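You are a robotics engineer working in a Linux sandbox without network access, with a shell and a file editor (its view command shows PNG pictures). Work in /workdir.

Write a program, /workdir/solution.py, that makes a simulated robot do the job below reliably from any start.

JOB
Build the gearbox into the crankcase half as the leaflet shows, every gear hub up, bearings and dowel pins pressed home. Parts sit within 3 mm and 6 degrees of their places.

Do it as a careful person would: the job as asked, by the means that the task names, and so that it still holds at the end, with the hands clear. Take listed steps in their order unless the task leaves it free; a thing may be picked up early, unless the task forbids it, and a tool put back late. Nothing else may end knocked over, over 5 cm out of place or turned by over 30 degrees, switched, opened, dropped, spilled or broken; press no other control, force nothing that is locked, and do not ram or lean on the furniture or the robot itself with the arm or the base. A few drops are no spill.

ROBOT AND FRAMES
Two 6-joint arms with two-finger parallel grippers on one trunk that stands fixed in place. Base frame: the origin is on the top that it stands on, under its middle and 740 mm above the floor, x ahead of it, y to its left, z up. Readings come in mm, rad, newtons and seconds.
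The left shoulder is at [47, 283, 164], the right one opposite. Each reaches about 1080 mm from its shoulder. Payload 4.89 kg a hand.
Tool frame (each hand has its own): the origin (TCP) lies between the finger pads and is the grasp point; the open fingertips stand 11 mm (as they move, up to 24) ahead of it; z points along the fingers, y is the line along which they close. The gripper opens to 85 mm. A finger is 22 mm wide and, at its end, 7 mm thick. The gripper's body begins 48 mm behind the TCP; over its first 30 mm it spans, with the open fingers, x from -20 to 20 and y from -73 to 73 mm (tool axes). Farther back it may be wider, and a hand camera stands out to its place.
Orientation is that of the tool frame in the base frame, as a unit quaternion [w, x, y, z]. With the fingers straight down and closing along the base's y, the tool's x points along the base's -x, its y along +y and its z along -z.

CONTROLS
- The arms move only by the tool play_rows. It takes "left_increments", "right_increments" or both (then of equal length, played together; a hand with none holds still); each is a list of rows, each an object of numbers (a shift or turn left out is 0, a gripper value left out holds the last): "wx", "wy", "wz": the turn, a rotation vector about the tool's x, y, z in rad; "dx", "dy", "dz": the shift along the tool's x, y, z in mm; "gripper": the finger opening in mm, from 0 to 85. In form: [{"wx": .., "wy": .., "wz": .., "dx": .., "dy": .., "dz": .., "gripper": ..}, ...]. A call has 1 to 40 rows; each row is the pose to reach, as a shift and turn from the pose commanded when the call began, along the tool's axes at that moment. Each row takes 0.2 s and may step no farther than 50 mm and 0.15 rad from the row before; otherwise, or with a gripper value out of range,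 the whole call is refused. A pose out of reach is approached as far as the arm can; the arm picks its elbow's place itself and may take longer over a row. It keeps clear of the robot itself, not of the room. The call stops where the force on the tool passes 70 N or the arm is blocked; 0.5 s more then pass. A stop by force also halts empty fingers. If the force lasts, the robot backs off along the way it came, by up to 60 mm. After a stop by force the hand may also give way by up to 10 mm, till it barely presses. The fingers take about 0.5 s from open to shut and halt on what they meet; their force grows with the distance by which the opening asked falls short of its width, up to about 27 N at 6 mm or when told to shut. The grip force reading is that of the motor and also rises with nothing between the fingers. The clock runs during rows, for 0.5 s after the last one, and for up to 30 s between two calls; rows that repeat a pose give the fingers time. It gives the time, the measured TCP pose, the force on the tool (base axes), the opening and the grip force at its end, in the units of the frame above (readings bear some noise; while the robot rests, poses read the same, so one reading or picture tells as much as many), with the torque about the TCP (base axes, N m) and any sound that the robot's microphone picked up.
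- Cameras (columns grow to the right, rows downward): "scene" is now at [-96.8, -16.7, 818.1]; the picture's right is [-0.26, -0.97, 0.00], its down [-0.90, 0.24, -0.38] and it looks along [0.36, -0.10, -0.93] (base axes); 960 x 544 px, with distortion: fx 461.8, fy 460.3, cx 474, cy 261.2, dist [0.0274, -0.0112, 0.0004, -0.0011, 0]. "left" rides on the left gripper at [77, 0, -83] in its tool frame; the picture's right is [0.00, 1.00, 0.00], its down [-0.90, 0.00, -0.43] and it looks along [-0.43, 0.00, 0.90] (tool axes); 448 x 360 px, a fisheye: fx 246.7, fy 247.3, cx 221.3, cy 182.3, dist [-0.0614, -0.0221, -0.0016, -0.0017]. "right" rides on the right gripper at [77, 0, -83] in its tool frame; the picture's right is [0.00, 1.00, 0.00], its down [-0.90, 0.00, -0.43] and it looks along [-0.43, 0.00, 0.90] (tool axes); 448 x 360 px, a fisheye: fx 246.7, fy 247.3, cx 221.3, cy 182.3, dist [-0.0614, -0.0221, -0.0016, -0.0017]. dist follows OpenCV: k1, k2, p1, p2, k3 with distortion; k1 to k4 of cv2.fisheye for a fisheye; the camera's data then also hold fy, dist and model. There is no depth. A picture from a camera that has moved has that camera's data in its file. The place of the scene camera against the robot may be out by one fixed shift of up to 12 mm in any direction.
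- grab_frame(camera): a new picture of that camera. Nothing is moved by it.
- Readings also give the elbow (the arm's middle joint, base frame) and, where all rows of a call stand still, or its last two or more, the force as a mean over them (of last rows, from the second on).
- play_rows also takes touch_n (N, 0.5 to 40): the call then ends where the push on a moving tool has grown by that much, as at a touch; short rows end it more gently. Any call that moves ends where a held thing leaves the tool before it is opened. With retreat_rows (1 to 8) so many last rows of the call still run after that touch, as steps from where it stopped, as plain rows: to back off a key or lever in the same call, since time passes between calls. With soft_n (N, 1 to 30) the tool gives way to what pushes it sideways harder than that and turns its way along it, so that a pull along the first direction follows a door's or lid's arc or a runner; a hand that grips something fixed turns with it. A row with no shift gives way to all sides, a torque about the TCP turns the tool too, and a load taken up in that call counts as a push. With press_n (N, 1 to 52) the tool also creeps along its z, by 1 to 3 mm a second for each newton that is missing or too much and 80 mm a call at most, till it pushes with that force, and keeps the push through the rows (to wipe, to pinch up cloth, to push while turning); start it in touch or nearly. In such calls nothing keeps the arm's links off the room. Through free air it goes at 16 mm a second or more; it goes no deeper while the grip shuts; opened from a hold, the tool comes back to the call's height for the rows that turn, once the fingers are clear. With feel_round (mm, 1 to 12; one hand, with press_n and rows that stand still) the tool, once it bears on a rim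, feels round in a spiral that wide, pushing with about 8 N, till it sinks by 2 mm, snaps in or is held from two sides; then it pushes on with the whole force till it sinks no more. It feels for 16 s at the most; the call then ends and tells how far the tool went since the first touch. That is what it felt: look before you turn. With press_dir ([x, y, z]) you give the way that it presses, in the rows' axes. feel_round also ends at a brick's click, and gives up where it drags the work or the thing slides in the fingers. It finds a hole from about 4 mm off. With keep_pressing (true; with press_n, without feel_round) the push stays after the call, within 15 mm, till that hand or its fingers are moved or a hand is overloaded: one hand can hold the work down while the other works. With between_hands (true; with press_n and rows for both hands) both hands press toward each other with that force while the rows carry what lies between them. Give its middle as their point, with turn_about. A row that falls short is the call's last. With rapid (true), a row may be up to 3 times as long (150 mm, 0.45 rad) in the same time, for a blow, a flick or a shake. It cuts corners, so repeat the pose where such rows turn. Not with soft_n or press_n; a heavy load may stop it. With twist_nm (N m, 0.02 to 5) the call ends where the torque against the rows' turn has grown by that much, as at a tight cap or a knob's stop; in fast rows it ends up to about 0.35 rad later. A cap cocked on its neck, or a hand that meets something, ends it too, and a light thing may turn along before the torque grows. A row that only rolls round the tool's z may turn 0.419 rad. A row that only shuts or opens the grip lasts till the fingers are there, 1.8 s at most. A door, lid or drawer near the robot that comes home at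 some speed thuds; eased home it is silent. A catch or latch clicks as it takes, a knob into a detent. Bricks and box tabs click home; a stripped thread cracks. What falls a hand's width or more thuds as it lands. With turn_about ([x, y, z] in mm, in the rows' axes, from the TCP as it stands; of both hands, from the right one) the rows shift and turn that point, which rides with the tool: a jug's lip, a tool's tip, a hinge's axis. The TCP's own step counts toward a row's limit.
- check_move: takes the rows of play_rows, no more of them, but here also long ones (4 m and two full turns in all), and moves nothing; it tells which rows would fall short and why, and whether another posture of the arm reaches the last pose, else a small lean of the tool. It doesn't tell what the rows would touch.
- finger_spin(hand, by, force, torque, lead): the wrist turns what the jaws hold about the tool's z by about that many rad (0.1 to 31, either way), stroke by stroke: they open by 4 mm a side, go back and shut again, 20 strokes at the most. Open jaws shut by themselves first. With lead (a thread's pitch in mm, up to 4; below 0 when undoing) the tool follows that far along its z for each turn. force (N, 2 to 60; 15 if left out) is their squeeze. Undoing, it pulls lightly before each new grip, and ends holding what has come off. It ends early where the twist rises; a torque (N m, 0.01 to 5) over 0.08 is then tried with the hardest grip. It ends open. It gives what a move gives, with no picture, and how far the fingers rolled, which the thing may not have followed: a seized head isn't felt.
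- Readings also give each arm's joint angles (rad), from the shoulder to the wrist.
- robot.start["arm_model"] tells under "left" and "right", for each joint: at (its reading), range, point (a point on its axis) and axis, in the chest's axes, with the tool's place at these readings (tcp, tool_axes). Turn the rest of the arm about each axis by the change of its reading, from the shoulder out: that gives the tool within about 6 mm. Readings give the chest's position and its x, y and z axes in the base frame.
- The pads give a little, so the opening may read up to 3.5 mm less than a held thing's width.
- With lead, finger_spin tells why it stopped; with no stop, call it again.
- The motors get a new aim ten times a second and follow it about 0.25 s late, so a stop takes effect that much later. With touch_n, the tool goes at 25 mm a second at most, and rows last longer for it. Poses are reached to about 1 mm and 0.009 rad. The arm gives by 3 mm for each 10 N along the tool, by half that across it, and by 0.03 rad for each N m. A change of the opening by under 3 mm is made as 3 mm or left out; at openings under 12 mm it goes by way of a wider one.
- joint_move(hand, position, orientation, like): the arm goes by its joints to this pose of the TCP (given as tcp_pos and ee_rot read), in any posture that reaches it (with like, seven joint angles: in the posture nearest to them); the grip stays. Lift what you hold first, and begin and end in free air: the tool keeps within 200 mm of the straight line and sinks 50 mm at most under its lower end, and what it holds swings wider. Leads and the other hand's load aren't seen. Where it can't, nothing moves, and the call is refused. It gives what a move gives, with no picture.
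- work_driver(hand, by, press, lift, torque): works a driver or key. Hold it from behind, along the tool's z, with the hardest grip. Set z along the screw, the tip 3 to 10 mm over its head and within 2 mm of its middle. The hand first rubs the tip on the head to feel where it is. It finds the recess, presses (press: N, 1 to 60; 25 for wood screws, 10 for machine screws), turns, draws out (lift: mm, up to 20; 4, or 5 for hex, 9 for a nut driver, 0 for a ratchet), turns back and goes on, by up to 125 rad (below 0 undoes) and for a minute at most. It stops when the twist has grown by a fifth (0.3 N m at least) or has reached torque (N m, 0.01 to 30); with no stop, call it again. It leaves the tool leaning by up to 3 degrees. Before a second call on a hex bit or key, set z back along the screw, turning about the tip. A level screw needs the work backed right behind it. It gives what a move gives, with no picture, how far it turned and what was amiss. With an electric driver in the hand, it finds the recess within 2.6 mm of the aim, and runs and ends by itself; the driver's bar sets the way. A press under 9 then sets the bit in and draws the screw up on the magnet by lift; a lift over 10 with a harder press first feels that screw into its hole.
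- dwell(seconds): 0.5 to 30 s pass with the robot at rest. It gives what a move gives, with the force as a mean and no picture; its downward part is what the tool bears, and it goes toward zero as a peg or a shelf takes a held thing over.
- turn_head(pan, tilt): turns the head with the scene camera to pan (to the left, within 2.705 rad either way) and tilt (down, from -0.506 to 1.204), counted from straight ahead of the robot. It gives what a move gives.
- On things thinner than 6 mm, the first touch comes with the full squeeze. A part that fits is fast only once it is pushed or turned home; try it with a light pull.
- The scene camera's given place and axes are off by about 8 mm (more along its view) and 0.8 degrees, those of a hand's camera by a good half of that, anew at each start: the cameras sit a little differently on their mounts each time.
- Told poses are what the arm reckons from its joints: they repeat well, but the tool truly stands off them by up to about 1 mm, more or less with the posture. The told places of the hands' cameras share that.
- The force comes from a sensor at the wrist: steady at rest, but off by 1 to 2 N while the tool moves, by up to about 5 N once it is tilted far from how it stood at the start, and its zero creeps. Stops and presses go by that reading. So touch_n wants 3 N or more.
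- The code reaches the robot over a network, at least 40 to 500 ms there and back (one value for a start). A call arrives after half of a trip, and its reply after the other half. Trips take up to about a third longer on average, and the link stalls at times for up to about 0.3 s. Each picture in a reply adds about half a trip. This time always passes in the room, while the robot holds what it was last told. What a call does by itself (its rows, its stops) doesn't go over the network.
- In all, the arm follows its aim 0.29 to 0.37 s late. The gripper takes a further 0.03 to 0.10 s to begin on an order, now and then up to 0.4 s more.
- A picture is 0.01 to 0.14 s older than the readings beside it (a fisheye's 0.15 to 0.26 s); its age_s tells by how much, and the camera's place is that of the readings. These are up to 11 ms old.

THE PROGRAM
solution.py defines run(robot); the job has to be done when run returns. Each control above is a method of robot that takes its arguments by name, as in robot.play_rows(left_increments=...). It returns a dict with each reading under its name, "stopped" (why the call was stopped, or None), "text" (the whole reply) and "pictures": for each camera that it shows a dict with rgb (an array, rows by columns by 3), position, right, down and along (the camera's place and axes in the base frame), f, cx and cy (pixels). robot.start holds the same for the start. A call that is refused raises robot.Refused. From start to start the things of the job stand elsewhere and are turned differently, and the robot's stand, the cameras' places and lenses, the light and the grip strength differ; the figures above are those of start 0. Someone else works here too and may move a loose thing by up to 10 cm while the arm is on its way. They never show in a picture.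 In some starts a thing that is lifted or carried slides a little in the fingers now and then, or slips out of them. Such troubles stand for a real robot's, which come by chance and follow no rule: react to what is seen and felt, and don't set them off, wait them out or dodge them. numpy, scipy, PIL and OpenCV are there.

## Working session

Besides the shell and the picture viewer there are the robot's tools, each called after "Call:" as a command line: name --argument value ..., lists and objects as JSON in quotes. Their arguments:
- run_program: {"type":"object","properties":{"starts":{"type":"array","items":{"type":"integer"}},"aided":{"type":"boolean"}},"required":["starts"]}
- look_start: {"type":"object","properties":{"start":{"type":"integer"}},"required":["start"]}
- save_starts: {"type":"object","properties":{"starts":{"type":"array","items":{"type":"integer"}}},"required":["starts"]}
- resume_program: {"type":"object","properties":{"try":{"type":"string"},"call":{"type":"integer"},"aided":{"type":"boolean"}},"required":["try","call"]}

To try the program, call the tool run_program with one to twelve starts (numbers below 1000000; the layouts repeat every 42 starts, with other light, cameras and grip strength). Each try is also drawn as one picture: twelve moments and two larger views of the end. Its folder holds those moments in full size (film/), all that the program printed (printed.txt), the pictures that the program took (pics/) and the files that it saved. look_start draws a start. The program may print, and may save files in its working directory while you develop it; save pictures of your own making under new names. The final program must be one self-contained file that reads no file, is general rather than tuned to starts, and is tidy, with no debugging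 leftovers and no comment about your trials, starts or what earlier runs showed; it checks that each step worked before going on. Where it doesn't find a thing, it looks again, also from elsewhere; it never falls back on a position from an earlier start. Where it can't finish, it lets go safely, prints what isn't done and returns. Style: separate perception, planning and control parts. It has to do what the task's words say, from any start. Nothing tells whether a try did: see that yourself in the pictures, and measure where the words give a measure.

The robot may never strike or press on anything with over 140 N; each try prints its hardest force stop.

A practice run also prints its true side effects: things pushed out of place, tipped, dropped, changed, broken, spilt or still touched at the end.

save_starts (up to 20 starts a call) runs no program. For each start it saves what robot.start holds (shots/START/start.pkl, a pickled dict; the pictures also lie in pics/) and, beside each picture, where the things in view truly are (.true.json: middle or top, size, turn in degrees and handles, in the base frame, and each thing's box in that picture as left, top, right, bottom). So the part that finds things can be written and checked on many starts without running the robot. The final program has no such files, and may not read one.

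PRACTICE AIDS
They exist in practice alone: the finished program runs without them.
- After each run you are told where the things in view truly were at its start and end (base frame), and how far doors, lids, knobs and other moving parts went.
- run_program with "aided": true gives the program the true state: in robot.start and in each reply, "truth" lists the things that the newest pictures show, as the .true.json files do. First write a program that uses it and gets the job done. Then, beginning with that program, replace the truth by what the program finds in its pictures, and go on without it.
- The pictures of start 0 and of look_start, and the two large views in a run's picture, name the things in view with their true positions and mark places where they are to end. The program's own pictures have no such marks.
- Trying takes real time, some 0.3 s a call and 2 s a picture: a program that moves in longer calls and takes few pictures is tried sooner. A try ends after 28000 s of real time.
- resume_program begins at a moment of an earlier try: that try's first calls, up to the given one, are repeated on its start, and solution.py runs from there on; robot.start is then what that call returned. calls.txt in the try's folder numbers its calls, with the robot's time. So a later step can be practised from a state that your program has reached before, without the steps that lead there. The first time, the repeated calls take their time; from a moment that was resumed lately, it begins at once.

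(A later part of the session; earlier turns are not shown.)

```bash
cd /workdir && cat src/d_parts.py; grep -n "LOOK_LIFTS" src/*.py
```

```text
# ---- the parts

AKIN = {"black": ["silver"], "metal": ["silver"], "silver": ["metal"]}      # faces that may show a colour too


def ramp(values, low, high):
    return np.clip((values - low) / (high - low), 0, 1)


def colour_maps(picture):
    """How surely each pixel is of each of the parts' colours, judged against the green table round it."""
    shades, usable = blur(picture.shades, 0.6), picture.usable > 0
    small = lambda image: cv2.resize(image, None, fx=0.25, fy=0.25, interpolation=cv2.INTER_AREA)
    spread = lambda image: cv2.resize(blur(image, 3) + 0.1 * blur(image, 14), usable.shape[::-1])
    greenish = usable & (shades[..., 1] > 0.17)
    table = np.median(shades[greenish], axis=0) if greenish.any() else np.zeros(3)
    for darkest in (-1.0, -0.35):
        bright, green, warm = np.moveaxis(shades - table, -1, 0)
        bare = (usable & (np.abs(green) < 0.11) & (np.abs(warm) < 0.2) & (bright > darkest)).astype(np.float32) + 1e-5
        table = spread(small(shades * bare[..., None])) / spread(small(bare))[..., None]
    bright, green, warm = np.moveaxis(shades - table, -1, 0)
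    grey, tinted = ramp(-green, 0.08, 0.2), ramp(warm, 0.22, 0.48)
    neutral = (1 - tinted) * ramp(warm, -0.4, -0.22)
    reddish = ramp(-green, 0.0, 0.12)
    glare = ramp(picture.rgb.min(2), 190, 240)
    return {"black": neutral * np.maximum(grey * ramp(-bright, -0.3, 0.1), ramp(-bright, 0.35, 0.7)),
            "silver": neutral * grey * ramp(bright, -0.4, 0.0),
            "metal": neutral * np.maximum(grey, ramp(-bright, 0.35, 0.7)),
            "orange": np.maximum(tinted * reddish, 0.6 * glare),
            "yellow": np.maximum(tinted * (1 - reddish), 0.6 * glare),
            "blue": grey * ramp(-warm, 0.2, 0.4)}


def faces(part, eye):
    """What the eye sees of a part, from the back on: (colour or None, points, whether to take their hull)."""
    kind, colour = part.kind, part.kind.colour
    disc = lambda paint, radius, z: (paint, circle(radius) + z * UP, False)
    wall = lambda paint, radius, low, high: (paint, np.vstack([circle(radius) + z * UP for z in (low, high)]), True)
    radius, top = kind.radius, kind.height
    above = (eye - part.middle) @ part.pose.R[:, 2] > 0
    end, order = (top, 1) if above else (0, -1)
    shiny = "metal" if part.askew else None     # an upright bright wall mirrors the table
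    if kind.family == "gear":
        hub, face = kind.slices[1][0], 10 * above
        side = colour if colour == "black" else shiny
        colour = side or colour
        teeth = [wall(None, radius + 0.8, 0, 10), wall(side, radius - 1.4, 0, 10),
                 disc(None, radius + 1.0, face), disc(colour, radius - 1.0, face)]
        pieces = [teeth, [wall(side, hub, 10, top), disc(colour, hub, top)]]
        return sum(pieces[::order], []) + [disc(None if colour == "black" else "steel", kind.bore, end)]
    if kind.family == "bearing":
        ring = 0.22 * (radius - kind.bore)
        return [wall(shiny, radius, 0, top), disc(shiny or "steel", radius, end), disc(colour, radius - ring, end),
                disc("steel", kind.bore + 1.3 * ring, end), disc("steel", kind.bore, end)]
    if kind.jaws:
        blade = [blade_outline(kind) + z * UP for z in np.linspace(0, FORK_BLADE, 3)[::order]]
        pieces = [[(paint, layer, False) for paint, layer in zip((None, None, colour), blade)],
                  [wall(colour if part.askew else None, radius, 0, top), disc(colour, radius, top)]]
        return sum(pieces[::order], []) + [disc(None, kind.bore, end)]
    if kind is DRUM:
        spigot, body, crown = kind.slices
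        if part.lying or part.askew:
            far, near = (spigot, crown)[::order]        # the end that faces the eye mirrors the table
            return [wall("silver", *far), wall("metal", *body), wall("silver", *near), disc(None, near[0], end)]
        star = circle(1.0, 48) * np.tile([15.2, 14.6, 11.0, 9.8, 9.4, 9.8, 11.0, 14.6], 6)[:, None] + top * UP
        return [wall(None, *spigot), wall("metal", *body), disc("metal", radius, body[2]), ("silver", star, False)]
    if kind is BLOCK:
        square = circle(kind.grip / np.sqrt(2), 4) @ rot(2, np.pi / 4)
        return [(None, np.vstack([square, square + top * UP]), True), (colour, square + top * UP, False),
                disc(None, kind.bore, top)]
    return [wall(None, radius, 0, top), wall(colour, radius - 1.2, 0, top)]


def face_level(part):
    """The height of a part's most telling face."""
    if part.lying or part.askew:
        return part.middle[2]
    return part.pose.p[2] + (FORK_BLADE if part.kind.jaws else 10.0 if part.kind.family == "gear" else part.kind.height)


def outlines(picture, part, step):
    """A part's faces as the camera would see them: their colours, numbered outlines, and a grid round them."""
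    level, paints, shapes = face_level(part), [], []
    for paint, points, hull in faces(part, picture.pose.p):
        outline = picture.onto_level(part.pose.apply(points), level)[:, :2]
        paints.append(paint)
        shapes.append((len(paints), cv2.convexHull(outline.astype(np.float32))[:, 0] if hull else outline))
    points = np.vstack([outline for _, outline in shapes])
    return paints, shapes, Grid((points.min(0) + points.max(0)) / 2, np.ptp(points, axis=0) / 2 + 6, step, level)


def colour_fit(picture, part, reach, step):
    """How well a part's colours fit and end at its outline: a map of its level shifts within reach, in such steps."""
    paints, shapes, grid = outlines(picture, part, step)
    masks = grid.paint(shapes, len(paints))
    area = lambda *chosen: sum(mask for mask, paint in zip(masks, paints) if paint in chosen)
    cells = int(reach / grid.step) + 1
    points = grid.widened(cells).points()
    seen = picture.sees(points).astype(np.float32)
    total = lambda image, weights: cv2.matchTemplate(image, weights, cv2.TM_CCORR)
    colours = set(paints) & set(picture.colours)
    fit, in_view = 0.0, 1.0
    for colour in colours:
        own, allowed = area(colour), area(colour, None, *AKIN.get(colour, ()))
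        found = picture.sample(picture.colours[colour], points) * seen
        inside, outside = own * (1.04 - blur(own, 2.0 / grid.step)), (1 - allowed) * blur(allowed, 2.2 / grid.step)
        for sign, weights in ((1, inside), (-1, outside)):
            visible = total(seen, weights) + 1e-3
            fit = fit + sign * total(found, weights) / visible / len(colours)
            in_view = np.minimum(in_view, visible / (weights.sum() + 1e-3))
    return (fit * ramp(in_view, 0.25, 0.6)).astype(np.float32)


def match_colours(picture, part, reach):
    """The part, shifted within reach to where its colours fit best; that fit is its score."""
    pixel = picture.pixel_size(part.middle)
    step = float(np.clip(0.8 * pixel, 0.7, 1.4))
    fit = colour_fit(picture, part, reach, step)
    score, place = peak(fit)
    return replace(part, pose=part.pose.moved(at_height((place - len(fit) // 2) * step, 0)), score=score, pixel=pixel)


def resting(kind, middle, yaw=0.0, lying=False):
    """A part on the table with its middle over this point."""
    if lying:
        return Part(kind, lying_pose(kind, middle, yaw))
    return Part(kind, level_pose(*(at_height(middle, 0) - 24 * bool(kind.jaws) * heading(yaw))[:2], yaw))


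def turned(part, angle):
    """The part turned about the upright through its middle."""
    return replace(part, pose=Pose(part.middle, rot(2, angle)) @ part.pose.moved(-part.middle))


def search(picture, kind, middle, reach):
    """The best match for a kind of part near a point, however it is turned."""
    tries = []
    if kind is not DOWEL:
        tries += [resting(kind, middle, yaw) for yaw in TURNS[:max(kind.period // 10, 1)]]
    if kind in (DOWEL, DRUM):
        tries += [resting(kind, middle, yaw, lying=True) for yaw in TURNS[:18 if kind is DOWEL else 36:2]]
    best = max((match_colours(picture, part, reach) for part in tries), key=lambda part: part.score)
    if best.score < 0.15:
        return best
    ways = [best, turned(best, np.pi)] if kind is DRUM and best.lying else [best]
    return max((follow_up(picture, part, 6.0, 9 * DEG) for part in ways), key=lambda part: part.score)


def follow_up(picture, part, reach, swing):
    """The best match for a part near its present pose."""
    angles = np.linspace(-swing, swing, 2 * int(swing / (4 * DEG)) + 1) if part.shows_yaw else [0.0]
    return max((match_colours(picture, turned(part, angle), reach) for angle in angles), key=lambda part: part.score)


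def sharpen(picture, part, reach=2.5):
    """The part's pose to a fraction of a pixel, from its edges; its score is the share of them that it explains."""
    def shifted(part):
        _, shapes, grid = outlines(picture, part, 0.4)
        share, shift = best_shift(picture, shapes, grid, reach)
        return replace(part, pose=part.pose.moved(shift), score=share)

    if part.shows_yaw:
        for swing in np.array([3.0, 1.0]) * (DEG if part.kind.jaws else 2.5 * DEG):
            tries = [shifted(turned(part, angle)) for angle in (-swing, 0, swing)]
            place = peak(np.array([[each.score for each in tries]]))[1][0]
            part = turned(tries[round(place)], (place - round(place)) * swing)
    return shifted(part)


def recognise(picture, part, reach):
    """The part as a close picture shows it near where it is thought to lie; None if it is not there."""
    kind = part.kind
    # A standing dowel looks much like a lying one, so it counts as standing only just where it was stood.
    found = match_colours(picture, part, 5.0) if kind is DOWEL and not part.lying else None
    if found is None or not found.sure:
        found = search(picture, kind, part.middle, reach)
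    rivals = [search(picture, rival, found.middle, 5.0) for rival in KINDS
              if rival is not kind and rival.colour == kind.colour and rival.family in (kind.family, "block")]
    if found.score < max([0.48 if kind is DRUM and not found.lying else 0.4] + [rival.score for rival in rivals]):
        return None
    found = replace(sharpen(picture, found), score=found.score)
    return turned(found, np.pi) if kind is DOWEL and found.lying and np.cos(found.yaw - part.yaw) < 0 else found


# ---- the table as a whole

def open_table(picture, room, grid, coarsest=3.6, covered=()):
    """The cells of a grid that a picture shows finely enough, hidden by neither robot, crankcase nor leaflet."""
    hulls = [cv2.convexHull(np.float32(picture.onto_level(solid, grid.z)[:, :2]))[:, 0] for solid in room.solids()]
    hulls += [picture.onto_level(circle(radius + 5, 16) + [x, y, z], grid.z)[:, :2]
              for part in covered for x, y, radius, top in part.columns() for z in np.linspace(0, top, 3)]
    hidden = grid.paint([(1, np.clip(hull, -3e4, 3e4)) for hull in hulls], 1)[0] > 0
    points = grid.points()
    return picture.sees(points) & (picture.pixel_size(points) < coarsest) & ~hidden & room.on_table(points)


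def patches(picture, room, colour, known, coarsest):
    """Patches of a colour on the open table, beside the known parts, as (middle, length, area)."""
    grid = room.table_grid(2.0)
    shows = picture.sample(picture.colours[colour], grid.points()) * open_table(picture, room, grid, coarsest, known)
    boxes = cv2.connectedComponentsWithStats(np.uint8(blur(shows, 1.5 / grid.step) > 0.35))[2][1:]
    return [(at_height(grid.place(left + (width - 1) / 2, top + (height - 1) / 2), 0), max(width, height) * grid.step,
             cells * grid.step ** 2) for left, top, width, height, cells in boxes]


def sightings(picture, room, kinds, known, coarsest):
    """Everything in a picture, beside the known parts, that may be a part of these kinds."""
    found = []
    for colour in sorted({kind.colour for kind in kinds}):
        for middle, size, area in patches(picture, room, colour, known, coarsest):
            for kind in kinds:
                span = 2 * kind.radius + 45 * bool(kind.jaws)
                if kind.colour == colour and area > 3 * span and 0.6 * span < size < 200:
                    found.append(search(picture, kind, middle, max(size - span, 0) / 2 + 8))
    return [part for part in found if part.score > 0.3]


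def in_plain_view(picture, room, part):
    """Whether a picture shows both a part's place and its top."""
    grid = Grid(part.middle, part.kind.radius + 20 * bool(part.kind.jaws), 4.0, 8.0)
    tall = [each for each in room.loose if each.kind is DRUM and part.kind is not DRUM]
    top = np.array([circle(radius + 3, 12) + [x, y, z] for x, y, radius, z in part.columns()])
    return picture.sees(top).mean() > 0.8 and open_table(picture, room, grid, covered=tall).mean() > 0.7


def overlap(one, another):
    """How deep two parts would reach into each other."""
    return max(a[2] + b[2] - np.hypot(a[0] - b[0], a[1] - b[1]) for a in one.columns() for b in another.columns())


def judged(pictures, room, part):
    """A part checked in the pictures that show its place best: the sharpest match, with their mean score."""
    finest = sorted(pictures, key=lambda picture: picture.pixel_size(part.middle))
    views = [picture for picture in finest if picture.pixel_size(part.middle) < max(1.2 * part.pixel, 1.5)
             and in_plain_view(picture, room, part)][:3]
    views = [follow_up(picture, part, 7.0 if part.pixel < 1.8 else 20.0, 8 * DEG) for picture in views] or [part]
    score = np.average([view.score for view in views], weights=[view.pixel ** -2 for view in views])
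    return replace(max(views, key=lambda view: view.score ** 2 / view.pixel), score=score)


def believed(room, part):
    """A poor match does not count where such sightings have come to nothing several times."""
    doubts = sum(each.kind is part.kind and norm(each.middle - part.middle) < 40 for each in room.doubted)
    return part.sure or part.score > 0.33 and doubts < (3 if part.score > 0.45 else 1)


def likeliest(room, parts, kinds, known):
    """The known parts and the best of the others, one for each entry of kinds at most and no two in one place."""
    chosen = list(known)
    for part in sorted(parts, key=lambda part: -part.score - 0.25 * bool(part.kind.jaws)):
        if (believed(room, part) and kinds.count(part.kind) > sum(each.kind is part.kind for each in chosen)
                and all(overlap(part, each) < 7 for each in chosen)):
            chosen.append(part)
    return chosen


def take_stock(pictures, room, kinds, known=()):
    """The loose parts, brought up to date with these pictures; known and fallen ones are kept as they are."""
    known = [*known, *(part for part in room.loose if part.askew)]
    parts = likeliest(room, [judged(pictures, room, part) for part in room.loose if part not in known], kinds, known)
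    for coarsest in (1.6, 3.6):
        for picture in pictures:
            sure = [part for part in parts if part.sure or part in known]
            wanted = [kind for kind in KINDS if kinds.count(kind) > sum(part.kind is kind for part in sure)]
            if wanted:
                seen = [judged(pictures, room, part) for part in sightings(picture, room, wanted, sure, coarsest)]
                parts = likeliest(room, parts + seen, kinds, known)
    return parts


def find_leaflet(picture, room):
    """How well the white margin along the leaflet's foot and sides matches at best, and the leaflet's pose there."""
    grid = Grid(room.leaflet.p, (140, 260), 2.0)
    points = grid.widened(70).points()
    white = picture.sample(picture.colours["silver"] * ramp(blur(picture.shades[..., 0], 0.6), 4.2, 4.8), points)
    best = (-1.0, None)
    for yaw in np.arange(-12, 12.1, 1.5) * DEG:
        pose = room.leaflet @ level_pose(0, 0, yaw)
        sheet = lambda out: picture.onto_level(pose.apply(
            [(x, side * (LEAFLET_HALF + out), LEAFLET_SLOPE * max(x, 0))
             for x, side in ((-out, 1), (40, 1), (40, -1), (-out, -1))]))
        beside, margin, _ = grid.paint([(1, sheet(8)), (2, sheet(0)), (3, sheet(-8))], 3)
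        pattern = margin / margin.sum() - beside / beside.sum()
        score, place = peak(cv2.matchTemplate(white * picture.sees(points), pattern, cv2.TM_CCORR))
        if score > best[0]:
            best = (score, pose.moved(at_height((place - 70) * grid.step, 0)))
    return best
src/f_plan.py:7:LOOK_LIFTS = (75.0, 32.0)       # heights over a grasp from which the hand looks at the part
src/f_plan.py:43:    back = np.interp(lift, (4, LOOK_LIFTS[-1]), (0, slant)) * ahead / np.maximum(norm(ahead), 0.1)[..., None]
src/f_plan.py:126:    eyes = (hover(tools, np.reshape(LOOK_LIFTS, (-1, 1)), slant) @ CAMERA_IN_TOOL).p
src/f_plan.py:206:        lifts = (0.0, 6.0, 18.0, 52.0) + LOOK_LIFTS
src/h_job.py:215:        way = [hover(grasp, lift, slant) for lift in np.linspace(LOOK_LIFTS[0], 0, 5)]
src/h_job.py:217:        for lift, reach in zip(LOOK_LIFTS, (22.0, 8.0)):
src/h_job.py:218:            if lift < LOOK_LIFTS[0]:
src/h_job.py:235:        arm.settle(hover(grasp, LOOK_LIFTS[-1], slant))
src/h_job.py:243:        free = arm.shift(grasp.p + 4 * UP - hover(grasp, LOOK_LIFTS[-1], move.slant).p, 5.0, touch_n=4)
```

```bash
cd /workdir && cat src/g_control.py; cat t6.py
```

```text
# ======================================================================================
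# Control
# ======================================================================================

ROW_KEYS = ("dx", "dy", "dz", "wx", "wy", "wz")
GIVE = np.array([0.15, 0.15, 0.3])      # mm that the arm bends for each newton, along the tool's axes


def eased(count):
    """Shares of a way, row by row, that start and end gently."""
    speeds = np.minimum(np.arange(1, count + 1), np.arange(count, 0, -1)).clip(0, 3)
    return np.cumsum(speeds) / speeds.sum()


class Arm:
    """One arm: its readings, the pose that it is aiming at, and its moves."""

    def __init__(self, robot, hand):
        self.robot, self.hand = robot, hand
        self.mount = np.zeros(6)        # its camera's error
        self.held = None                # the part in its fingers, in the tool's frame
        self.snapped = False            # whether a push fit was heard to go home
        self.blocked = None             # the posture in which it was last stopped on a route
        self.zero = np.zeros(3)
        self.read(robot.start)
        self.aim = self.pose

    def read(self, reply):
        w, x, y, z = reply[f"{self.hand}_ee_rot"]
        self.pose = Pose(np.array(reply[f"{self.hand}_tcp_pos"], float), Rotation.from_quat([x, y, z, w]).as_matrix())
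        self.force = np.array(reply[f"{self.hand}_force"], float)
        self.width = reply[f"{self.hand}_width"]
        self.snapped |= "snap" in str(reply.get("heard"))

    @property
    def posture(self):
        return posture_of(self.hand, self.aim)

    @property
    def push(self):
        """The force on the tool since the last tare."""
        return self.force - self.zero

    def tare(self):
        self.zero = self.force

    # ---- moves

    def send(self, poses, grip, options):
        """One call with a row for each pose. Returns why it was stopped, if it was."""
        steps = [self.aim.inverse() @ pose for pose in poses]
        rows = [dict(zip(ROW_KEYS, map(float, np.r_[step.p, to_rotvec(step.R)]))) for step in steps]
        if grip is not None:
            rows[0]["gripper"] = float(grip)
        try:
            reply = self.robot.play_rows(**{f"{self.hand}_increments": rows}, **options)
        except self.robot.Refused as refusal:
            raise Trouble(f"a move of the {self.hand} arm was refused: {refusal}")
        self.read(reply)
        if any("out of reach" in key for key in reply):
            self.aim = self.pose
            raise Blocked(f"the {self.hand} arm fell short")
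        return reply["stopped"]

    def play(self, poses, grip=None, **options):
        """Go through these poses, one a row. Returns False if a touch or anything else cut the way short."""
        poses, restarts = list(poses), 0
        while poses:
            batch = poses[:(len(poses) - 1) % 40 + 1]       # a long way pauses early, not close to its end
            batch = list(takewhile(lambda pose: norm(to_rotvec(self.aim.R.T @ pose.R)) < 2.8, batch))
            stopped = self.send(batch, grip, options)
            done, self.aim = self.where_stopped([self.aim] + batch) if stopped else (len(batch), batch[-1])
            if self.held and self.width < (3 if self.held.askew else self.held.kind.grip - 3):
                kind, self.held = self.held.kind, None
                raise Slipped(kind, self.pose.p)
            poses = poses[done:]
            if stopped:
                # The robot also stops where the fingertips leave a thing that they only rested on.
                if "left the tool" not in stopped or restarts > 2:
                    return False
                poses, restarts = [self.aim.toward(poses[0], 0.5)] + poses, restarts + 1
        return True

    def where_stopped(self, way):
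        """How many rows of a way were done, and the aim: on that way, as far beyond the tool as the arm has given."""
        place = self.pose.p - self.pose.R @ (self.pose.R.T @ self.push * GIVE)
        dense = [(row, a.toward(b, share)) for row, (a, b) in enumerate(zip(way, way[1:]))
                 for share in np.linspace(0, 1, 6)]
        row, nearest = min(dense, key=lambda each: norm(each[1].p - place)
                           + 100 * norm(to_rotvec(each[1].R.T @ self.pose.R)))
        return row, nearest if norm(nearest.p - place) < 2.5 else Pose(place, self.pose.R)

    def line(self, goal, step=30.0, grip=None, **options):
        """Go straight to a pose, by at most so many mm a row."""
        length = max(norm(goal.p - self.aim.p), norm(to_rotvec(self.aim.R.T @ goal.R)) * step / 0.1)
        count = int(length / step) + 1
        shares = np.arange(1, count + 1) / count if step < 6 else eased(count + 2 * (length > 8))
        return self.play([self.aim.toward(goal, share) for share in shares], grip, **options)

    def shift(self, by, step=30.0, grip=None, **options):
        return self.line(self.aim.moved(by), step, grip, **options)

    def rise(self, lift, slant=0.0):
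        self.play(hover(self.aim, share * lift, slant) for share in eased(int(lift / 20) + 3))

    def follow(self, legs, grip=None):
        """Go along a route, slowing between its legs. If it is stopped, it goes back a little and raises Blocked."""
        poses = [self.aim]
        for leg in legs:
            tools = Body(self.hand, leg).tool
            turns = Rotation.from_matrix(np.swapaxes(tools.R[:-1], 1, 2) @ tools.R[1:]).magnitude()
            efforts = np.max([norm(np.diff(tools.p, axis=0)) / 46, turns / 0.14,
                              np.abs(np.diff(joints_of(leg), axis=0)).max(1) / 0.2], axis=0)
            efforts = np.r_[0, np.cumsum(efforts + 1e-9)]
            count = int(efforts[-1] / (0.7 if self.held else 1.0)) + 3
            rows = eased(count) * efforts[-1]
            if self.held and len(legs) > 1 and leg is legs[-1]:     # a load does not linger over the crankcase
                rows = np.linspace(0, efforts[-1], int(efforts[-1]) + 2)[1:]
            tools = Body(self.hand, np.stack([np.interp(rows, efforts, values) for values in leg.T], -1)).tool
            poses += [tools[row] for row in range(len(rows))]
        self.tare()
        with suppress(Blocked):
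            if self.play(poses[1:], grip):
                self.aim = self.aim.toward(self.pose, 0.3)      # so that errors in the reckoned aim do not add up
                return
        self.blocked, row = self.posture, self.where_stopped(poses)[0]
        self.play(poses[row::-1][:3])
        raise Blocked(f"the {self.hand} arm was stopped on its way")

    def settle(self, goal):
        """Bring the measured pose to the goal."""
        for _ in range(2):
            miss = Pose(goal.p - self.pose.p, goal.R @ self.pose.R.T)
            if norm(miss.p) < 0.3 and norm(to_rotvec(miss.R)) < 0.008:
                break
            self.line(Pose(self.aim.p + miss.p, miss.R @ self.aim.R))

    def set_grip(self, width):
        self.play([self.aim] * 2, width)

    def let_go(self, spare):
        self.held = None
        self.set_grip(min(self.width + spare, 85.0))

    # ---- work by touch

    @property
    def foot(self):
        """The height of the held part's foot."""
        return (self.pose @ self.held.pose).p[2]

    @property
    def tips(self):
        """The height of the upright hand's fingertips."""
        return self.pose.p[2] - fingertip(self.width)

    def sink(self, foot, limit, step=2.0):
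        """Lower the held part to this height unless it takes more than limit newtons. True if it got there."""
        self.shift((foot - (self.aim @ self.held.pose).p[2]) * UP, step, touch_n=limit)
        return self.foot < foot + 1.5

    def lean(self, force):
        """Bear down with about this force."""
        self.shift((self.push[2] - force) * GIVE[2] * UP, 1.5)

    def feel_foot(self, aside, level):
        """Touch a face at this level, a little aside, with the held part, to learn how high in the fingers it sits."""
        start = self.aim
        self.shift(aside)
        self.tare()
        if not self.shift((level - 5 - self.foot) * UP, 1.5, touch_n=3):
            self.held = replace(self.held, pose=self.held.pose.moved((level - self.foot) * self.pose.R[2]))
        self.play([start.moved(aside), start, start])

    def yield_sideways(self, gain):
        self.shift(np.clip(self.push * [gain, gain, 0], -2, 2))

    def tap(self, spot):
        """Lift the held part over a spot and set it down lightly. Returns how far above the spot the tool stops."""
        way = [at_height(self.aim.p, spot[2] + 2.5)] + [spot + z * UP for z in np.arange(2.5, -4, -1.2)]
        self.play([Pose(point, self.aim.R) for point in way], touch_n=4)
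        return self.pose.p[2] - spot[2]

    def tap_round(self):
        """Tap in widening rings for a place where the held part sinks deeper, and stay at the deepest."""
        centre = at_height(self.aim.p, self.pose.p[2])
        for ring in (circle(1.4, 6), circle(2.8, 11)):
            rises = []
            for spot in centre + ring:
                rises.append(self.tap(spot))
                if rises[-1] < -0.5:
                    return
            if np.median(rises) > 0.9:
                break
        self.tap(centre)

    def thread(self, foot):
        """Work the held part down to this height, onto a shaft or into a hole. True if it got there."""
        blocked, tries = [], 0
        while tries < 6 and len(blocked) < 14:
            if self.sink(foot, 10 if tries < 3 else 15):
                if norm(self.push[:2]) > 2:
                    self.yield_sideways(0.17)
                return True
            self.lean(9 if tries < 3 else 14)
            tries = sum(abs(level - self.foot) < 0.6 for level in blocked) + 1
            blocked.append(self.foot)
            if tries % 3 and norm(self.push[:2]) > 1.3:
                self.yield_sideways(0.25)
            else:
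                self.tap_round()
        return False

    def swing_home(self, seat):
        """Lower a fork on its rail, and sweep its jaws to and fro on the hub till they slip past it."""
        start = self.aim.R
        self.sink(seat + 10, 8, 5.0)
        for angle in np.r_[0:2, 2:-3:-1, -3:5, 5:-7:-1]:
            if norm(self.push[:2]) > 2:
                self.yield_sideways(0.15)
            self.line(Pose(self.aim.p, rot(2, angle * DEG) @ start), 2.0)
            self.sink(seat, 6, 1.5)
            if self.foot < seat + 3:
                return True
            self.lean(4.0)
        return False

    def press(self, force):
        """Bear down on what lies under the fingertips, till it is with this force or the arm can do no more."""
        with suppress(Blocked):
            for _ in range(6):
                before = self.push[2]
                self.lean(force)
                if self.push[2] > force - 4 or self.snapped and self.push[2] < before + 2:
                    break
from devrun import *; from tr import *; import time,sys
from lay import parts
C=pickle.load(open('cases.pkl','rb'))
def room_of(s):
    r=Room(level_pose(*C[s][0][:2])); r.loose=[part_of(t) for t in parts(s)]+[Part(BLOCK,r.case@level_pose(195,165))]
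    for t in truth(s):
        if 'gearbox leaf' in t['name']: r.leaflet_from_case=r.case.inverse()@level_pose(*t['centre'][:2],(t['yaw']+90)*DEG)@level_pose(-96,0); r.leaflet_half=220
    return r
if __name__=='__main__':
  for s in map(int,sys.argv[1:]):
    r=room_of(s); P=Planner(r); o=[]; t=time.time()
    P.hands=[h for h in HANDS if len(P.views_round(h,r.case.apply(CASE_MIDDLE),5))>=3]
    for st in LEAFLET:
        ps=[p for p in r.loose if p.kind is st.kind]
        if not ps: o.append('?'); r.built.append(st); continue
        p,m=min(((p,P.best_move(p,st,[])) for p in ps),key=lambda c:c[1].cost if c[1] else 1e9)
        if m is None: o.append('[NONE '+short(st.kind)+']')
        else:
            o.append(f"{m.hand[0]}{m.cost:.0f}" if m.fits else f"[{short(st.kind)} {m.hand[0]}{m.cost:.0f}{'s'*(m.slant>0)}{'U'*bool(p.lying and m.goal.R[2,2]>.9)}]")
            if m.fits and m.goal.p[2]>st.seat+(11 if st.seat<27 and st.kind.family=='gear' else 0): o[-1]+=f"+{m.goal.p[2]-st.seat:.0f}"
            if m.fits:
                tool=m.goal@m.held.pose.inverse(); w=2*st.kind.bore+(6 if st.pressed else 4) if st.kind.bore else 0.
                pr=P.presses(st,w,m.hand,tool)
                if not pr: o[-1]+='(NOPRESS)'
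                elif st.kind is not DOWEL and (pr[0][0]!=m.hand or norm(to_rotvec(tool.R.T@pr[0][1].R))>0.05): o[-1]+='(~)'
        r.loose.remove(p); r.built.append(st)
    print(s,C[s][0][:2].round(),''.join(h[0] for h in P.hands),' '.join(o),round(time.time()-t),flush=True)
```

```bash
cd /workdir && cat devrun.py | head -120; ls runs/040_start196 | head -40; grep -n "drum" runs/040_start196/log.txt | head -40
```

```text
import sys; sys.path.insert(0,'/workdir')
import pickle,time,traceback,functools,os
from sol import *
import sol
K={k.name:k for k in KINDS}
np.set_printoptions(suppress=True,linewidth=220,precision=1)
class Log:
    "robot wrapper that keeps pictures with truth and readings"
    def __init__(s,robot,verbose=True):
        s.r=robot; s.start=robot.start; s.Refused=robot.Refused; s.last=robot.start; s.shots=[]; s.truth={}; s.verbose=verbose; s.tag=''; s.n=0; s.events=[]; s.note(robot.start)
    def note(s,r):
        seen={}
        for t in r.get('truth') or []: seen.setdefault(t['name'],[]).append(t)
        for k,v in seen.items():
            if k!='dowel pin' or len(v)>=2 or k not in s.truth: s.truth[k]=v
        s.seen=seen
        for c,p in (r.get('pictures') or {}).items():
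            s.shots.append(dict(cam=c,data=dict(p),truth=r.get('truth'),tag=s.tag,call=s.n,state={k:v for k,v in s.last.items() if k.startswith(('left_','right_'))}))
    def __getattr__(s,name):
        def f(**kw):
            r=getattr(s.r,name)(**kw); s.n+=1
            if 'left_tcp_pos' in r: s.last=r
            if r.get('pictures'): s.note(r)
            if name=='play_rows':
                h='left' if 'left_increments' in kw else 'right'; st=r['stopped'] or ''
                st='TOUCH' if 'as much as was asked' in st else st and '!!STOP '+st[:110]
                for k in r:
                    if 'out of reach' in k: st+=' !!SHORT '+str(r[k])[:110]
                if '!!' in st and 'left the tool' not in st: s.events.append((s.n,h,st,{k:v for k,v in r.items() if k.startswith(('left_','right_'))}))
                print(f"      [{s.n}] {h[0]} n{len(kw[h+'_increments'])}{'t%g'%kw['touch_n'] if 'touch_n' in kw else ''}",r[h+'_tcp_pos'],'F',r[h+'_force'],'w',r[h+'_width'],'t',r['time'],st,r.get('heard') or '')
            elif name=='grab_frame': print(f"      [{s.n}] pic {kw['camera']} #{len(s.shots)-1}")
            return r
        return f
    def save(s,extra=None): pickle.dump((s.shots,extra),open('shots.pkl','wb')); pickle.dump(s.events,open('events.pkl','wb'))
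def part_of(t):
    k=K[t['name']]; c=np.array(t['centre'],float); y=t['yaw']*DEG
    if 45<t['tilt']<135: return Part(k,lying_pose(k,c,y-90*DEG))
    if k.jaws: c=c-24.5*heading(y)
    return Part(k,level_pose(c[0],c[1],y))
short=lambda k:''.join(w[:2] for w in k.name.replace('smallest','XS').replace('largest','XL').split()[:2])
class Traced(Job):
    def err(s,p,fresh=False):
        ts=(s.robot.seen if fresh else s.robot.truth).get(p.kind.name,[])
        if not ts: return None,None
        t=min(ts,key=lambda t:norm(t['centre']-p.middle)); return t['centre']-p.middle,t
    def stock(s):
        o=[]
        for p in s.room.loose:
            e,t=s.err(p); o.append(f"{short(p.kind)}{'' if p.sure else '?'}{'L' if p.lying else ''}:{p.score:.2f}/{p.pixel:.1f}"+('' if e is None else f"/{norm(e[:2]):.0f}"+'!!!'*bool(norm(e[:2])>15)))
        print('   stock',len(o),' '.join(o))
    def find_case(s):
        s.robot.tag='scene'; super().find_case(); print('   case',s.room.case.p,round(s.room.case.yaw/DEG),'leaflet',s.room.leaflet.p,s.room.leaflet_half)
    def calibrate_hand(s,h):
        s.robot.tag='cal'; o=super().calibrate_hand(h); print('   cal',h,len(o),s.arms[h].mount*[1,1,1,57,57,57],s.cases.get(h) and s.cases[h].p); return o
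    def survey(s,*a):
        s.robot.tag='survey'; t=time.process_time(); super().survey(*a); s.stock(); print('   survey cpu',round(time.process_time()-t))
    def look_at(s,t): print('   look_at',t); return super().look_at(t)
    def choose(s,step,*a):
        t=time.process_time(); part,m=super().choose(step,*a)
        print(f"{step.kind.name}: {m.hand} {'fit' if m.fits else 'SHIFT'}{' slant'*(m.slant>0)} cost {m.cost:.1f} at {part.middle} drop {m.goal.p[2]-step.seat if m.fits else 0:.1f} tilt {np.arccos(-m.grasp.R[2,2].clip(-1,1))/DEG:.0f} cpu {time.process_time()-t:.0f} t {s.robot.last['time']}"); return part,m
    def home_in(s,arm,part,grasp,slant):
        s.robot.tag='look '+part.kind.name
        try: g=super().home_in(arm,part,grasp,slant)
        except Elsewhere: s.stock(); raise
        e,t=s.err(part,True); print('   found',round(part.score,2),e,t and part.shows_yaw and round(wrap(part_of(t).yaw-part.yaw,np.pi)/DEG,1),'grasp z',round(grasp.p[2],1),'n',len(s.room.loose)); s.robot.tag='held '+part.kind.name; return g
    def carry_over(s,step,move):
        super().carry_over(step,move)
        if step.kind.bore: return
        arm=s.arms[move.hand]; sh=s.robot.shots[-1]['state']; w,x,y,z=sh[arm.hand+'_ee_rot']
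        pose=Pose(np.array(sh[arm.hand+'_tcp_pos']),Rotation.from_quat([x,y,z,w]).as_matrix()); p=Part(step.kind,pose@arm.held.pose); e,t=s.err(p,True)
        print('   inhand',e,t and t['tilt'],t and step.kind.jaws and round(wrap(t['yaw']*DEG-p.yaw)/DEG))
    def lower(s,step,arm,end):
        n=s.robot.n; super().lower(step,arm,end); print('   lowered in',s.robot.n-n,'calls')
    def reach_top(s,step,arm):
        arm=super().reach_top(step,arm); print('   proud',round(arm.tips-step.top,1),arm.push); return arm
    def examine(s,kind,spot):
        s.robot.tag='examine'; t=time.process_time(); lo=len(s.robot.shots); p=super().examine(kind,spot); e,tr=s.err(p or Part(kind,Pose(at_height(spot,0),np.eye(3))))
        print('   examine',short(kind),at_height(spot,0)-s.room.case.p,'->',p and (round(p.score,2),(p.middle-s.room.case.p).round().tolist(),round(np.arccos(p.pose.R[2,2].clip(-1,1))/DEG)),'err',e,tr and tr['tilt'],'pics',lo,len(s.robot.shots),'cpu',round(time.process_time()-t)); return p
    def pinch(s,part,move):
        print('   pinch',move.widths,'hand',round(np.arccos(-(move.goal@move.held.pose.inverse()).R[2,2].clip(-1,1))/DEG),'part',round(np.arccos(move.goal.R[2,2].clip(-1,1))/DEG)); s.robot.tag='pinch'; return super().pinch(part,move)
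    def recover(s,kind,near):
        s.dump(f'lost_{s.robot.n}.pkl',lost=(kind.name,near)); super().recover(kind,near)
    def rework(s,*a): print('   !!REWORK'); return super().rework(*a)
    def do_step(s,step):
        super().do_step(step); s.dump(f'job_{len(s.room.built)}.pkl')
    def prepare(s): super().prepare(); s.dump('job_0.pkl')
    def dump(s,name='job.pkl',**more):
        r=s.robot; s.robot=None
        for a in s.arms.values(): a.robot=None
        pickle.dump((s,more),open(name,'wb')); s.robot=r
        for a in s.arms.values(): a.robot=r
        print('dumped',name,'after call',r.n,'t',r.last['time'],'cpu',round(time.process_time()))
def load(name,r):
    j,more=pickle.load(open(name,'rb')); j.robot=r
    for a in j.arms.values(): a.robot=r
    for p in j.room.loose+[a.held for a in j.arms.values() if a.held]: p.kind=K[p.kind.name]
    j.room.built=LEAFLET[:len(j.room.built)]; j.lost=[(K[k.name],p) for k,p in getattr(j,'lost',[])]
    for p in j.room.doubted: p.kind=K[p.kind.name]
    return j,more
def verdict(j):
    "truth at the end, from the head camera (aided runs only)"
    r=j.robot; r.truth={}; r.grab_frame(camera='scene'); bad=[]
    if not r.truth: return
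    for st in LEAFLET:
        want=Part(st.kind,j.room.seat(st)); e,t=j.err(want)
        if e is None: bad.append(short(st.kind)+':unseen')
        elif norm(e[:2])>2.2 or abs(e[2])>0.6 or (t['tilt']>4 and not(st.kind is DOWEL and t['tilt']>176)) or st.kind.jaws and abs(wrap(t['yaw']*DEG-want.yaw))>3*DEG: bad.append(f"{short(st.kind)}:{e} {t['tilt']} {t['yaw']}")
    print('VERDICT','ok' if not bad else bad)
def logged(f):
    def run(robot):
        out=sys.stdout; sys.stdout=open('log.txt','w',buffering=1); r=Log(robot); extra=None
        try: extra=f(r)
        except Exception: traceback.print_exc(file=sys.stdout); print('CRASH',file=out)
        r.save(extra); sys.stdout=out
    return run
@logged
def full(r):
    made=[]
    def make(robot): made.append(Traced(robot)); return made[0]
    sol.Job=make; sol.run(r)
calls.txt
events.pkl
film
film.png
job_0.pkl
job_1.pkl
job_10.pkl
job_11.pkl
job_12.pkl
job_13.pkl
job_14.pkl
job_15.pkl
job_2.pkl
job_3.pkl
job_4.pkl
job_5.pkl
job_6.pkl
job_7.pkl
job_8.pkl
job_9.pkl
log.txt
lost_277.pkl
lost_533.pkl
pics
printed.txt
shots.pkl
solution.py
402:shift drum: right fit cost 1.0 at [82.1 30.8 35. ] drop 0.0 tilt 0 cpu 1 t 718.7
409:the shift drum is not where it was; trying again
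420:shift drum: right fit cost 2.1 at [81.7 32.8 35. ] drop 0.0 tilt 0 cpu 3 t 745.4
426:the shift drum is not where it was; trying again
436:shift drum: right SHIFT cost 12.2 at [81.8 32.6 35. ] drop 0.0 tilt 10 cpu 10 t 769.9
442:the shift drum is not where it was; trying again
452:shift drum: right SHIFT cost 13.5 at [81.6 33.1 35. ] drop 0.0 tilt 10 cpu 10 t 802.5
472:shift drum: right fit cost 0.0 at [ 304.9 -191.1   35. ] drop 0.0 tilt 0 cpu 1 t 850.0
```

```bash
cd /workdir && sed -n 1,300p src/f_plan.py
```

```text
# ======================================================================================
# Planning
# ======================================================================================

LOOK_LIFTS = (75.0, 32.0)       # heights over a grasp from which the hand looks at the part
PINCH_LIFTS = np.array([0, 4, 9, 15, 22, 32, 45, 60, 75, 90.0])     # on the way to a fallen part
DETOUR = 9.0                    # the cost of putting a part down and taking it again
POSTURE_WEIGHTS = np.array([400, 1, 1, 250, 250, 110.0])    # mm of travel that each unit counts as
FOLDED = np.array([0.0, 80.0, 670.0, 0.0, np.pi / 2, 0.0])      # the hand drawn up and in, clear of all else
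SLANTS = (0.0, 12.0, 24.0)      # a leaning hand comes straight down, or else from so far behind its grasp
TABLE_GAP = 1.2                 # between the fingertips and the table where a lying part is taken
DOWEL_BITE = 6.5                # so much of a dowel's end lies between the pads at the least


@dataclass
class Move:
    """A part taken by one hand and brought somewhere."""
    hand: str
    grasp: Pose         # the tool where it takes the part
    held: Part          # the part in the tool's frame
    goal: Pose          # the part where it is let go
    cost: float
    fits: bool = True   # into the crankcase, or else onto the table
    slant: float = 0.0  # of the way to the grasp and back
    widths: tuple = ()  # of a fallen part between the pads, and of the open hand

    def spent(self, failed):
        """Whether this very move has failed before, or two that came from the same side with the same hand."""
        alike = [move for move in failed if move.hand == self.hand and norm(move.grasp.p - self.grasp.p) < 12
                 and move.grasp.R[:, 2] @ self.grasp.R[:, 2] > np.cos(8 * DEG)]
        return len(alike) > 1 or any(move.grasp.R[:, 0] @ self.grasp.R[:, 0] > np.cos(15 * DEG) for move in alike)


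def opening_for(part):
    return part.kind.grip + (18 if part.lying else 10)


def hover(tools, lift, slant=0.0):
    """Tool poses raised by lift; on the first part of that way a leaning hand draws back by slant."""
    lift, ahead = np.asarray(lift, float)[..., None], tools.R[..., 2] * [1, 1, 0]
    back = np.interp(lift, (4, LOOK_LIFTS[-1]), (0, slant)) * ahead / np.maximum(norm(ahead), 0.1)[..., None]
    places = tools.p + lift * UP - back
    return Pose(places, np.broadcast_to(tools.R, places.shape + (3,)))


def grasp_poses(part, turns, tilts):
    """Tool poses that take a part between level pads, the hand leaning by tilts about the closing line."""
    kind = part.kind
    R = rot(2, turns) @ rot(1, tilts) @ DOWN
    slope, tip = np.sin(tilts), fingertip(kind.grip)
    if part.lying:
        # The pads reach as far past the axis as the table allows; leaning, they leave a dowel's far end free.
        spot = part.pose.apply([0, 0, 0.62 * kind.height if kind is DRUM else 0.5 * kind.height])
        depth = np.minimum((kind.radius - TABLE_GAP - 11 * np.abs(slope)) / np.cos(tilts), 11.0)
        half = 3.5 + (kind.height / 2 - 3.5) * np.abs(np.cos(turns - part.yaw))
        ahead = np.maximum(DOWEL_BITE - half - depth / (np.abs(slope) + 1e-9), 0) * (kind is DOWEL)
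        spot = spot + R[..., 2] * [1, 1, 0] * (ahead / (np.abs(slope) + 1e-9))[..., None]
        return Pose(spot + R[..., 2] * (depth - tip)[..., None], R)
    shift = np.clip(slope * 24, -6, 6)      # the pads' low corner is brought toward the part's axis
    rise = kind.grip_z + np.abs(slope) * 11 - slope * shift
    end = part.pose.p + rise[..., None] * UP + R[..., 0] * shift[..., None]
    return Pose(end - tip * R[..., 2], R)


def held_as(part, tool):
    """A part in the tool's frame once the jaws have shut on it.

    They centre it and turn a lying part straight, unless they take it by its ends. Round parts count as
    turned with the hand, and a dowel's foot is the end that points away from the hand.
    """
    kind, pose = part.kind, tool.inverse() @ part.pose
    middle, R, axis = pose.apply(kind.height / 2 * UP), pose.R, pose.R[:, 2]
    if not kind.jaws and abs(axis[1]) < 0.8:
        if part.lying:
            axis = np.sign(axis[0]) * np.array([tool.R[2, 2], 0, -tool.R[2, 0]]) * np.sign(tool.R[2, 2])
        if kind is DOWEL and axis[2] > 1e-6:
            axis = -axis
        R = rot(1, np.arctan2(axis[0], axis[2]))
    return Part(kind, Pose(middle * [1, 0, 1] - kind.height / 2 * R[:, 2], R))


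def pinches(part):
    """The ways to pinch a fallen part across a round piece or by its faces: (width, tool poses, their costs)."""
    kind = part.kind
    across = (rot(2, TURNS)[:, None] @ rot(1, TURNS)).reshape(-1, 3, 3)
    along = (rot(2, TURNS)[:, None] @ rot(0, [-np.pi / 2, np.pi / 2])).reshape(-1, 3, 3)
    lines = [(2 * radius, (low + high) / 2, across, 0)
             for radius, low, high in kind.slices if high - low > kind.height / 4]
    lines += [(kind.grip, level, across, 0) for level in (4.0, kind.height - 4)] * (kind is DOWEL)
    lines += [(kind.height, kind.height / 2, along, 0)] + [(10.0, 5.0, along, kind.radius)] * kind.taken_by_hub
    for width, level, attitudes, short in lines:
        R = part.pose.R @ attitudes
        R = R[(R[:, 2, 2] < -0.46) & (np.abs(R[:, 2, 1]) < 0.5)]
        which, depth, aside = (a.ravel() for a in np.meshgrid(np.arange(len(R)), (3, 7, 11), (-8, 0, 8)))
        R, tip = R[which], fingertip(width)
        shifts = R[..., 2] * (depth - short - tip)[:, None] + R[..., 0] * aside[:, None]
        tools = Pose(part.pose.apply(level * UP) + shifts, R)
        x, y, z = np.moveaxis((part.filling()[::3] - tools.p[:, None]) @ R, -1, 0)
        clean = ~np.any((np.abs(x) < 11.5) & (z < tip + 0.5) & (np.abs(y) > width / 2 + 0.5), axis=1)
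        cost = (0.3 * (11 - depth) + 0.2 * np.abs(aside) + 6 * np.abs(R[:, 2, 1]) + 2 * (1 + R[:, 2, 2])
                + 3 * (attitudes is along) + 0.4 * abs(level - kind.height / 2) * (kind is DOWEL))
        yield width, tools[clean], cost[clean]


def righted(held, width):
    """How nearly the usual way up a hand can put a held part on the table, and the part's pose then."""
    axis = held.pose.R[:, 2]
    leans = rot(0 if abs(axis[1]) > 0.7 else 1, np.arange(-65, 66, 5) * DEG)
    attitudes = DOWN @ leans
    bottoms = (attitudes[:, 2] @ np.vstack(held.hulls()).T).min(1)
    clear = lowest(hand_and_load(Pose(-bottoms[:, None] * UP, attitudes), width)) > 1.5
    misses = held.kind.misfit(attitudes[:, 2] @ axis) + 0.3 * (1 - leans[:, 2, 2]) + 9 * ~clear
    best = np.argmin(misses)
    return misses[best], Pose(-bottoms[best] * UP, attitudes[best]) @ held.pose


def tightness(arm, things, wanted=8):
    """The cost of a pose that leaves the arm and the hand these gaps."""
    return 0.3 * shortfall(arm, 15) + 2 * shortfall(arm, 0) + 0.8 * shortfall(things, wanted)


def blindness(tools, part, slant):
    """The cost of grasps from over which the mast's bracket hides a part from the hand's camera."""
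    eyes = (hover(tools, np.reshape(LOOK_LIFTS, (-1, 1)), slant) @ CAMERA_IN_TOOL).p
    gaps = box_distance(np.linspace(eyes, part.middle, 10), *MAST_PLATE).min((0, 1))
    return np.minimum(0.15 * shortfall(gaps, part.kind.radius + 8), 4)


def least_cost(goals):
    return min((cost for found in goals.values() for cost, _ in found), default=0.0)


def travel_between(start, goal):
    return norm((goal - start) * POSTURE_WEIGHTS)


def straight(postures):
    """The legs of a route that goes straight from posture to posture."""
    return [np.linspace(start, end, 40) for start, end in zip(postures, postures[1:])]


class Planner:
    """Chooses hands, grasps, postures and routes in a room."""

    def __init__(self, room):
        self.room = room
        self.hands = []         # those whose cameras are calibrated
        self.shunned = []       # (hand, posture) where an arm was blocked
        self.random = np.random.default_rng(0)
        self.parked = {hand: self.parking_places(hand) for hand in HANDS}

    # ---- postures

    def parking_places(self, hand):
        """The folded arm, swung as far to either side as it can go."""
        places = [FOLDED]
        for swings in (np.arange(-0.5, -2.6, -0.5), (0.5, 1.0)):
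            postures = [np.r_[swing, FOLDED[1:]] for swing in swings]
            places += takewhile(lambda posture: self.room.arm_gap(hand, posture[None])[0] > 0, postures)
        return places

    def column_gaps(self, hand, tools, lifts, width, skip=None, slant=0.0):
        """Room to spare for the arm and for the hand, [lift, tool], as tools rise."""
        raised = hover(tools, np.reshape(lifts, (-1, 1)), slant)
        postures = posture_of(hand, raised)
        arm = self.room.arm_gap(hand, postures)
        things = np.full(arm.shape, -99.0)
        free = arm > -10
        if free.any():
            balls = Body(hand, postures[free]).balls(1)
            beside = [self.room.arms_gap(hand, balls, idle) for idle in self.parked[other(hand)]]
            arm[free] = np.minimum(arm[free], np.max(beside, axis=0))
            things[free] = self.room.hand_gap(raised[free], width, skip=skip)
        return arm, things

    def idle_postures(self, hand, tools, now, start=None):
        """Where the other arm may stand while this hand passes these poses, the handiest first.

        Given the posture that the hand starts from, the straight way there is kept clear too, if that can be.
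        """
        postures = np.array([posture_of(hand, tool) for tool in tools])
        balls = Body(hand, postures).balls(1)
        way = Body(hand, np.linspace(postures[0] if start is None else start, postures[0], 8)).balls(1)
        gap = lambda idle: min(self.room.arms_gap(hand, balls, idle).min(),
                               20 + 0.3 * self.room.arms_gap(hand, way, idle).min() if start is not None else np.inf)
        choices = sorted(self.parked[other(hand)], key=lambda idle: 5 * abs(idle[0] - now[0]) - min(gap(idle), 60))
        return [now] * bool(gap(now) >= min(max(map(gap, choices)) - 1, 30)) + choices[:3]

    def way_up(self, hand, tool, width, held):
        """The lift and the slant by which the tool gets free, as far as the arm can follow."""
        wanted = self.room.safe_height(tool.p) - lowest(hand_and_load(tool, width, held))
        ways = []
        for slant in SLANTS:
            tools = hover(tool, np.linspace(0, max(wanted, 0), 16), slant)
            arm, foot = self.room.arm_gap(hand, posture_of(hand, tools)), foot_gap(hand_and_load(tools, width))
            free = (arm > min(arm[0] - 5, -12)) & (foot > min(foot[0] - 1, 0))
            ways.append((tools.p[np.cumprod(free).sum() - 1, 2] - tool.p[2], slant))
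        return max(ways, key=lambda way: way[0] - 0.01 * way[1])

    # ---- grasps and places

    def grasp_gaps(self, hand, part, tools, slant=0.0, opening=None):
        """Room to spare for the arm and for the open hand on their way down to these poses round a part."""
        lifts = (0.0, 6.0, 18.0, 52.0) + LOOK_LIFTS
        arm, things = self.column_gaps(hand, tools, lifts, opening or opening_for(part) + 2, part, slant)
        return arm.min(0), np.minimum(things[0] + 6 * (things[0] > 0), things[1:].min(0))

    def grasps(self, hand, part, tilts, skews=(0,), slant=0.0):
        """The ways to take a part, cheapest first, as (cost, tilt, tool). Skewed jaws turn a lying part straight."""
        turns = np.r_[skews, np.add(skews, 180)] * DEG if part.lying else TURNS
        turns, tilts = (a.ravel() for a in np.meshgrid(turns, np.array(tilts) * DEG))
        tools = grasp_poses(part, part.yaw + turns, tilts)
        arm, things = self.grasp_gaps(hand, part, tools, slant)
        askew = 15 * np.abs(wrap(turns, np.pi / 2)) * part.lying + 4 * (np.abs(wrap(turns, np.pi)) > 0.01)
        cost = tightness(arm, things) + askew * (part.lying or bool(part.kind.jaws)) + 0.1 * slant
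        cost += blindness(tools, part, slant)
        return [(cost[i], tilts[i], tools[i]) for i in np.argsort(cost) if arm[i] > -8 and things[i] > 0.5]

    def fittings(self, hand, step, held):
        """The ways to fit a held part, cheapest first, as (cost, pose of the part where it is let go)."""
        kind = step.kind
        seats = self.room.seat(step, turn=[0.0] if kind.jaws else TURNS)
        tools = seats @ held.pose.inverse()
        travel = step.entry - step.seat
        lifts = np.r_[np.linspace(0, travel, 9), travel + 14, SHAFT_TOP + 12 - step.seat]
        arm, things = np.min([self.column_gaps(hand, tools, lifts, kind.grip + spare) for spare in (0, 8)], axis=0)
        things = np.minimum.accumulate(things[::-1])[::-1]
        level = np.argmax(things > 1.0, axis=0)
        each = np.arange(len(level))
        drop, things, arm = lifts[level], things[level, each], arm.min(0)
        cost = tightness(arm, things, 5) + 0.4 * drop
        allowed = {"gear": min(35, max(travel - 30, 0)), "dowel": 4.3}.get(kind.family, 0)
        return [(cost[i], seats[i].moved(drop[i] * UP)) for i in np.argsort(cost)
                if arm[i] > -8 and things[i] > 1.0 and drop[i] <= allowed]

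    def standings(self, hand, part, held):
        """A way to stand a lying part up on the table, to be taken again from above, as (cost, pose of the part)."""
        for spot in self.open_spots(part)[:4]:
            for goal in self.set_downs(hand, part, held, level_pose(0, 0), spot):
                return [(DETOUR, goal)]
        return []

    def direct_moves(self, part, step, goals):
        """Moves that fit the part or stand it up, cheapest first. The goals of each hold are kept for further calls."""
        moves = []
        best_tilt = (50 if part.kind is DOWEL else 45) * part.lying
        for hand in self.hands:
            for cost, tilt, tool in self.grasps(hand, part, (-55, -45, -35, 35, 45, 55) if part.lying else (0,)):
                held = held_as(part, tool)
                if held.pose.R[2, 2] > -0.5:
                    continue
                for fits in (True, False)[:1 + part.lying]:
                    hold = (hand, fits, *held.pose.R.round(2).ravel() + 0.0)
                    if hold not in goals:
                        goals[hold] = self.fittings(hand, step, held)[:1] if fits else self.standings(hand, part, held)
                    moves += [Move(hand, tool, held, goal, cost + more + 0.2 * abs(abs(tilt) / DEG - best_tilt), fits)
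                              for more, goal in goals[hold]]
        return sorted(moves, key=lambda move: move.cost)

    def open_spots(self, part):
        """Free places on the table for a part, the handiest first."""
        room = self.room
        x, y = np.meshgrid(np.arange(-140, 200, 20.0), np.arange(-420, 460, 20.0))
        spots = room.case.apply(np.c_[x.ravel(), y.ravel(), np.zeros(x.size)])
        free = np.min([room.bare_round(spots, part), room.leaflet_distance(spots) - 30,
                       norm(spots - room.case.apply([20, 0, 0])) - 120], axis=0)
        bases = np.array([norm(spots - at_height(SHOULDER_AT @ flip, 0)) for flip in (np.eye(3), MIRROR)])
        cost = (shortfall(free - part.span, 55) + 0.5 * shortfall(bases.min(0), 330) + shortfall(norm(spots), 190)
                + 0.03 * norm(spots - part.middle))
        chosen = []
        for i in np.argsort(cost):
            if free[i] - part.span > 15 and all(norm(spots[i] - spot) > 70 for spot in chosen):
                chosen.append(spots[i])
        return chosen[:8]

    def set_downs(self, hand, part, held, resting, spot, opening=None):
        """Poses in which a held part can be put on a spot, the same way up as in a resting pose; roomiest first."""
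        turned = rot(2, TURNS)
        offset = resting.p - at_height(Part(part.kind, resting).middle, 0)
        goals = Pose(spot + turned @ offset, turned @ resting.R)
        arm, things = self.grasp_gaps(hand, part, goals @ held.pose.inverse(), SLANTS[-1] * held.askew, opening)
        return [goals[i] for i in np.argsort(-np.minimum(arm, 40)) if arm[i] > 2 and things[i] > 3]

    def shifting_move(self, part, step, goals, failed):
        """The cheapest move that brings an awkward part to a spot from where it is handy to fit, if there is one."""
        skews = (-30, -20, -10, 0, 10, 20, 30, 80, 90, 100) if part.kind is DOWEL else (0,)
        grasps = sorted(((cost + 0.3 * abs(tilt) / DEG, hand, tool, slant) for hand in self.hands for slant in SLANTS
                         for cost, tilt, tool in self.grasps(hand, part, range(-60, 61, 10), skews, slant)),
                        key=lambda grasp: grasp[0])
        spots, verdicts, tried = self.open_spots(part), {}, list(failed)

        def handy(number, goal):
            turn = round(Part(part.kind, goal).yaw / (20 * DEG)) if part.lying or part.kind.jaws else 0
            if (number, turn) not in verdicts:
                pose, part.pose = part.pose, goal
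                moves = self.direct_moves(part, step, goals)
                part.pose = pose
                verdicts[number, turn] = bool(moves) and moves[0].cost < least_cost(goals) + DETOUR / 2
```

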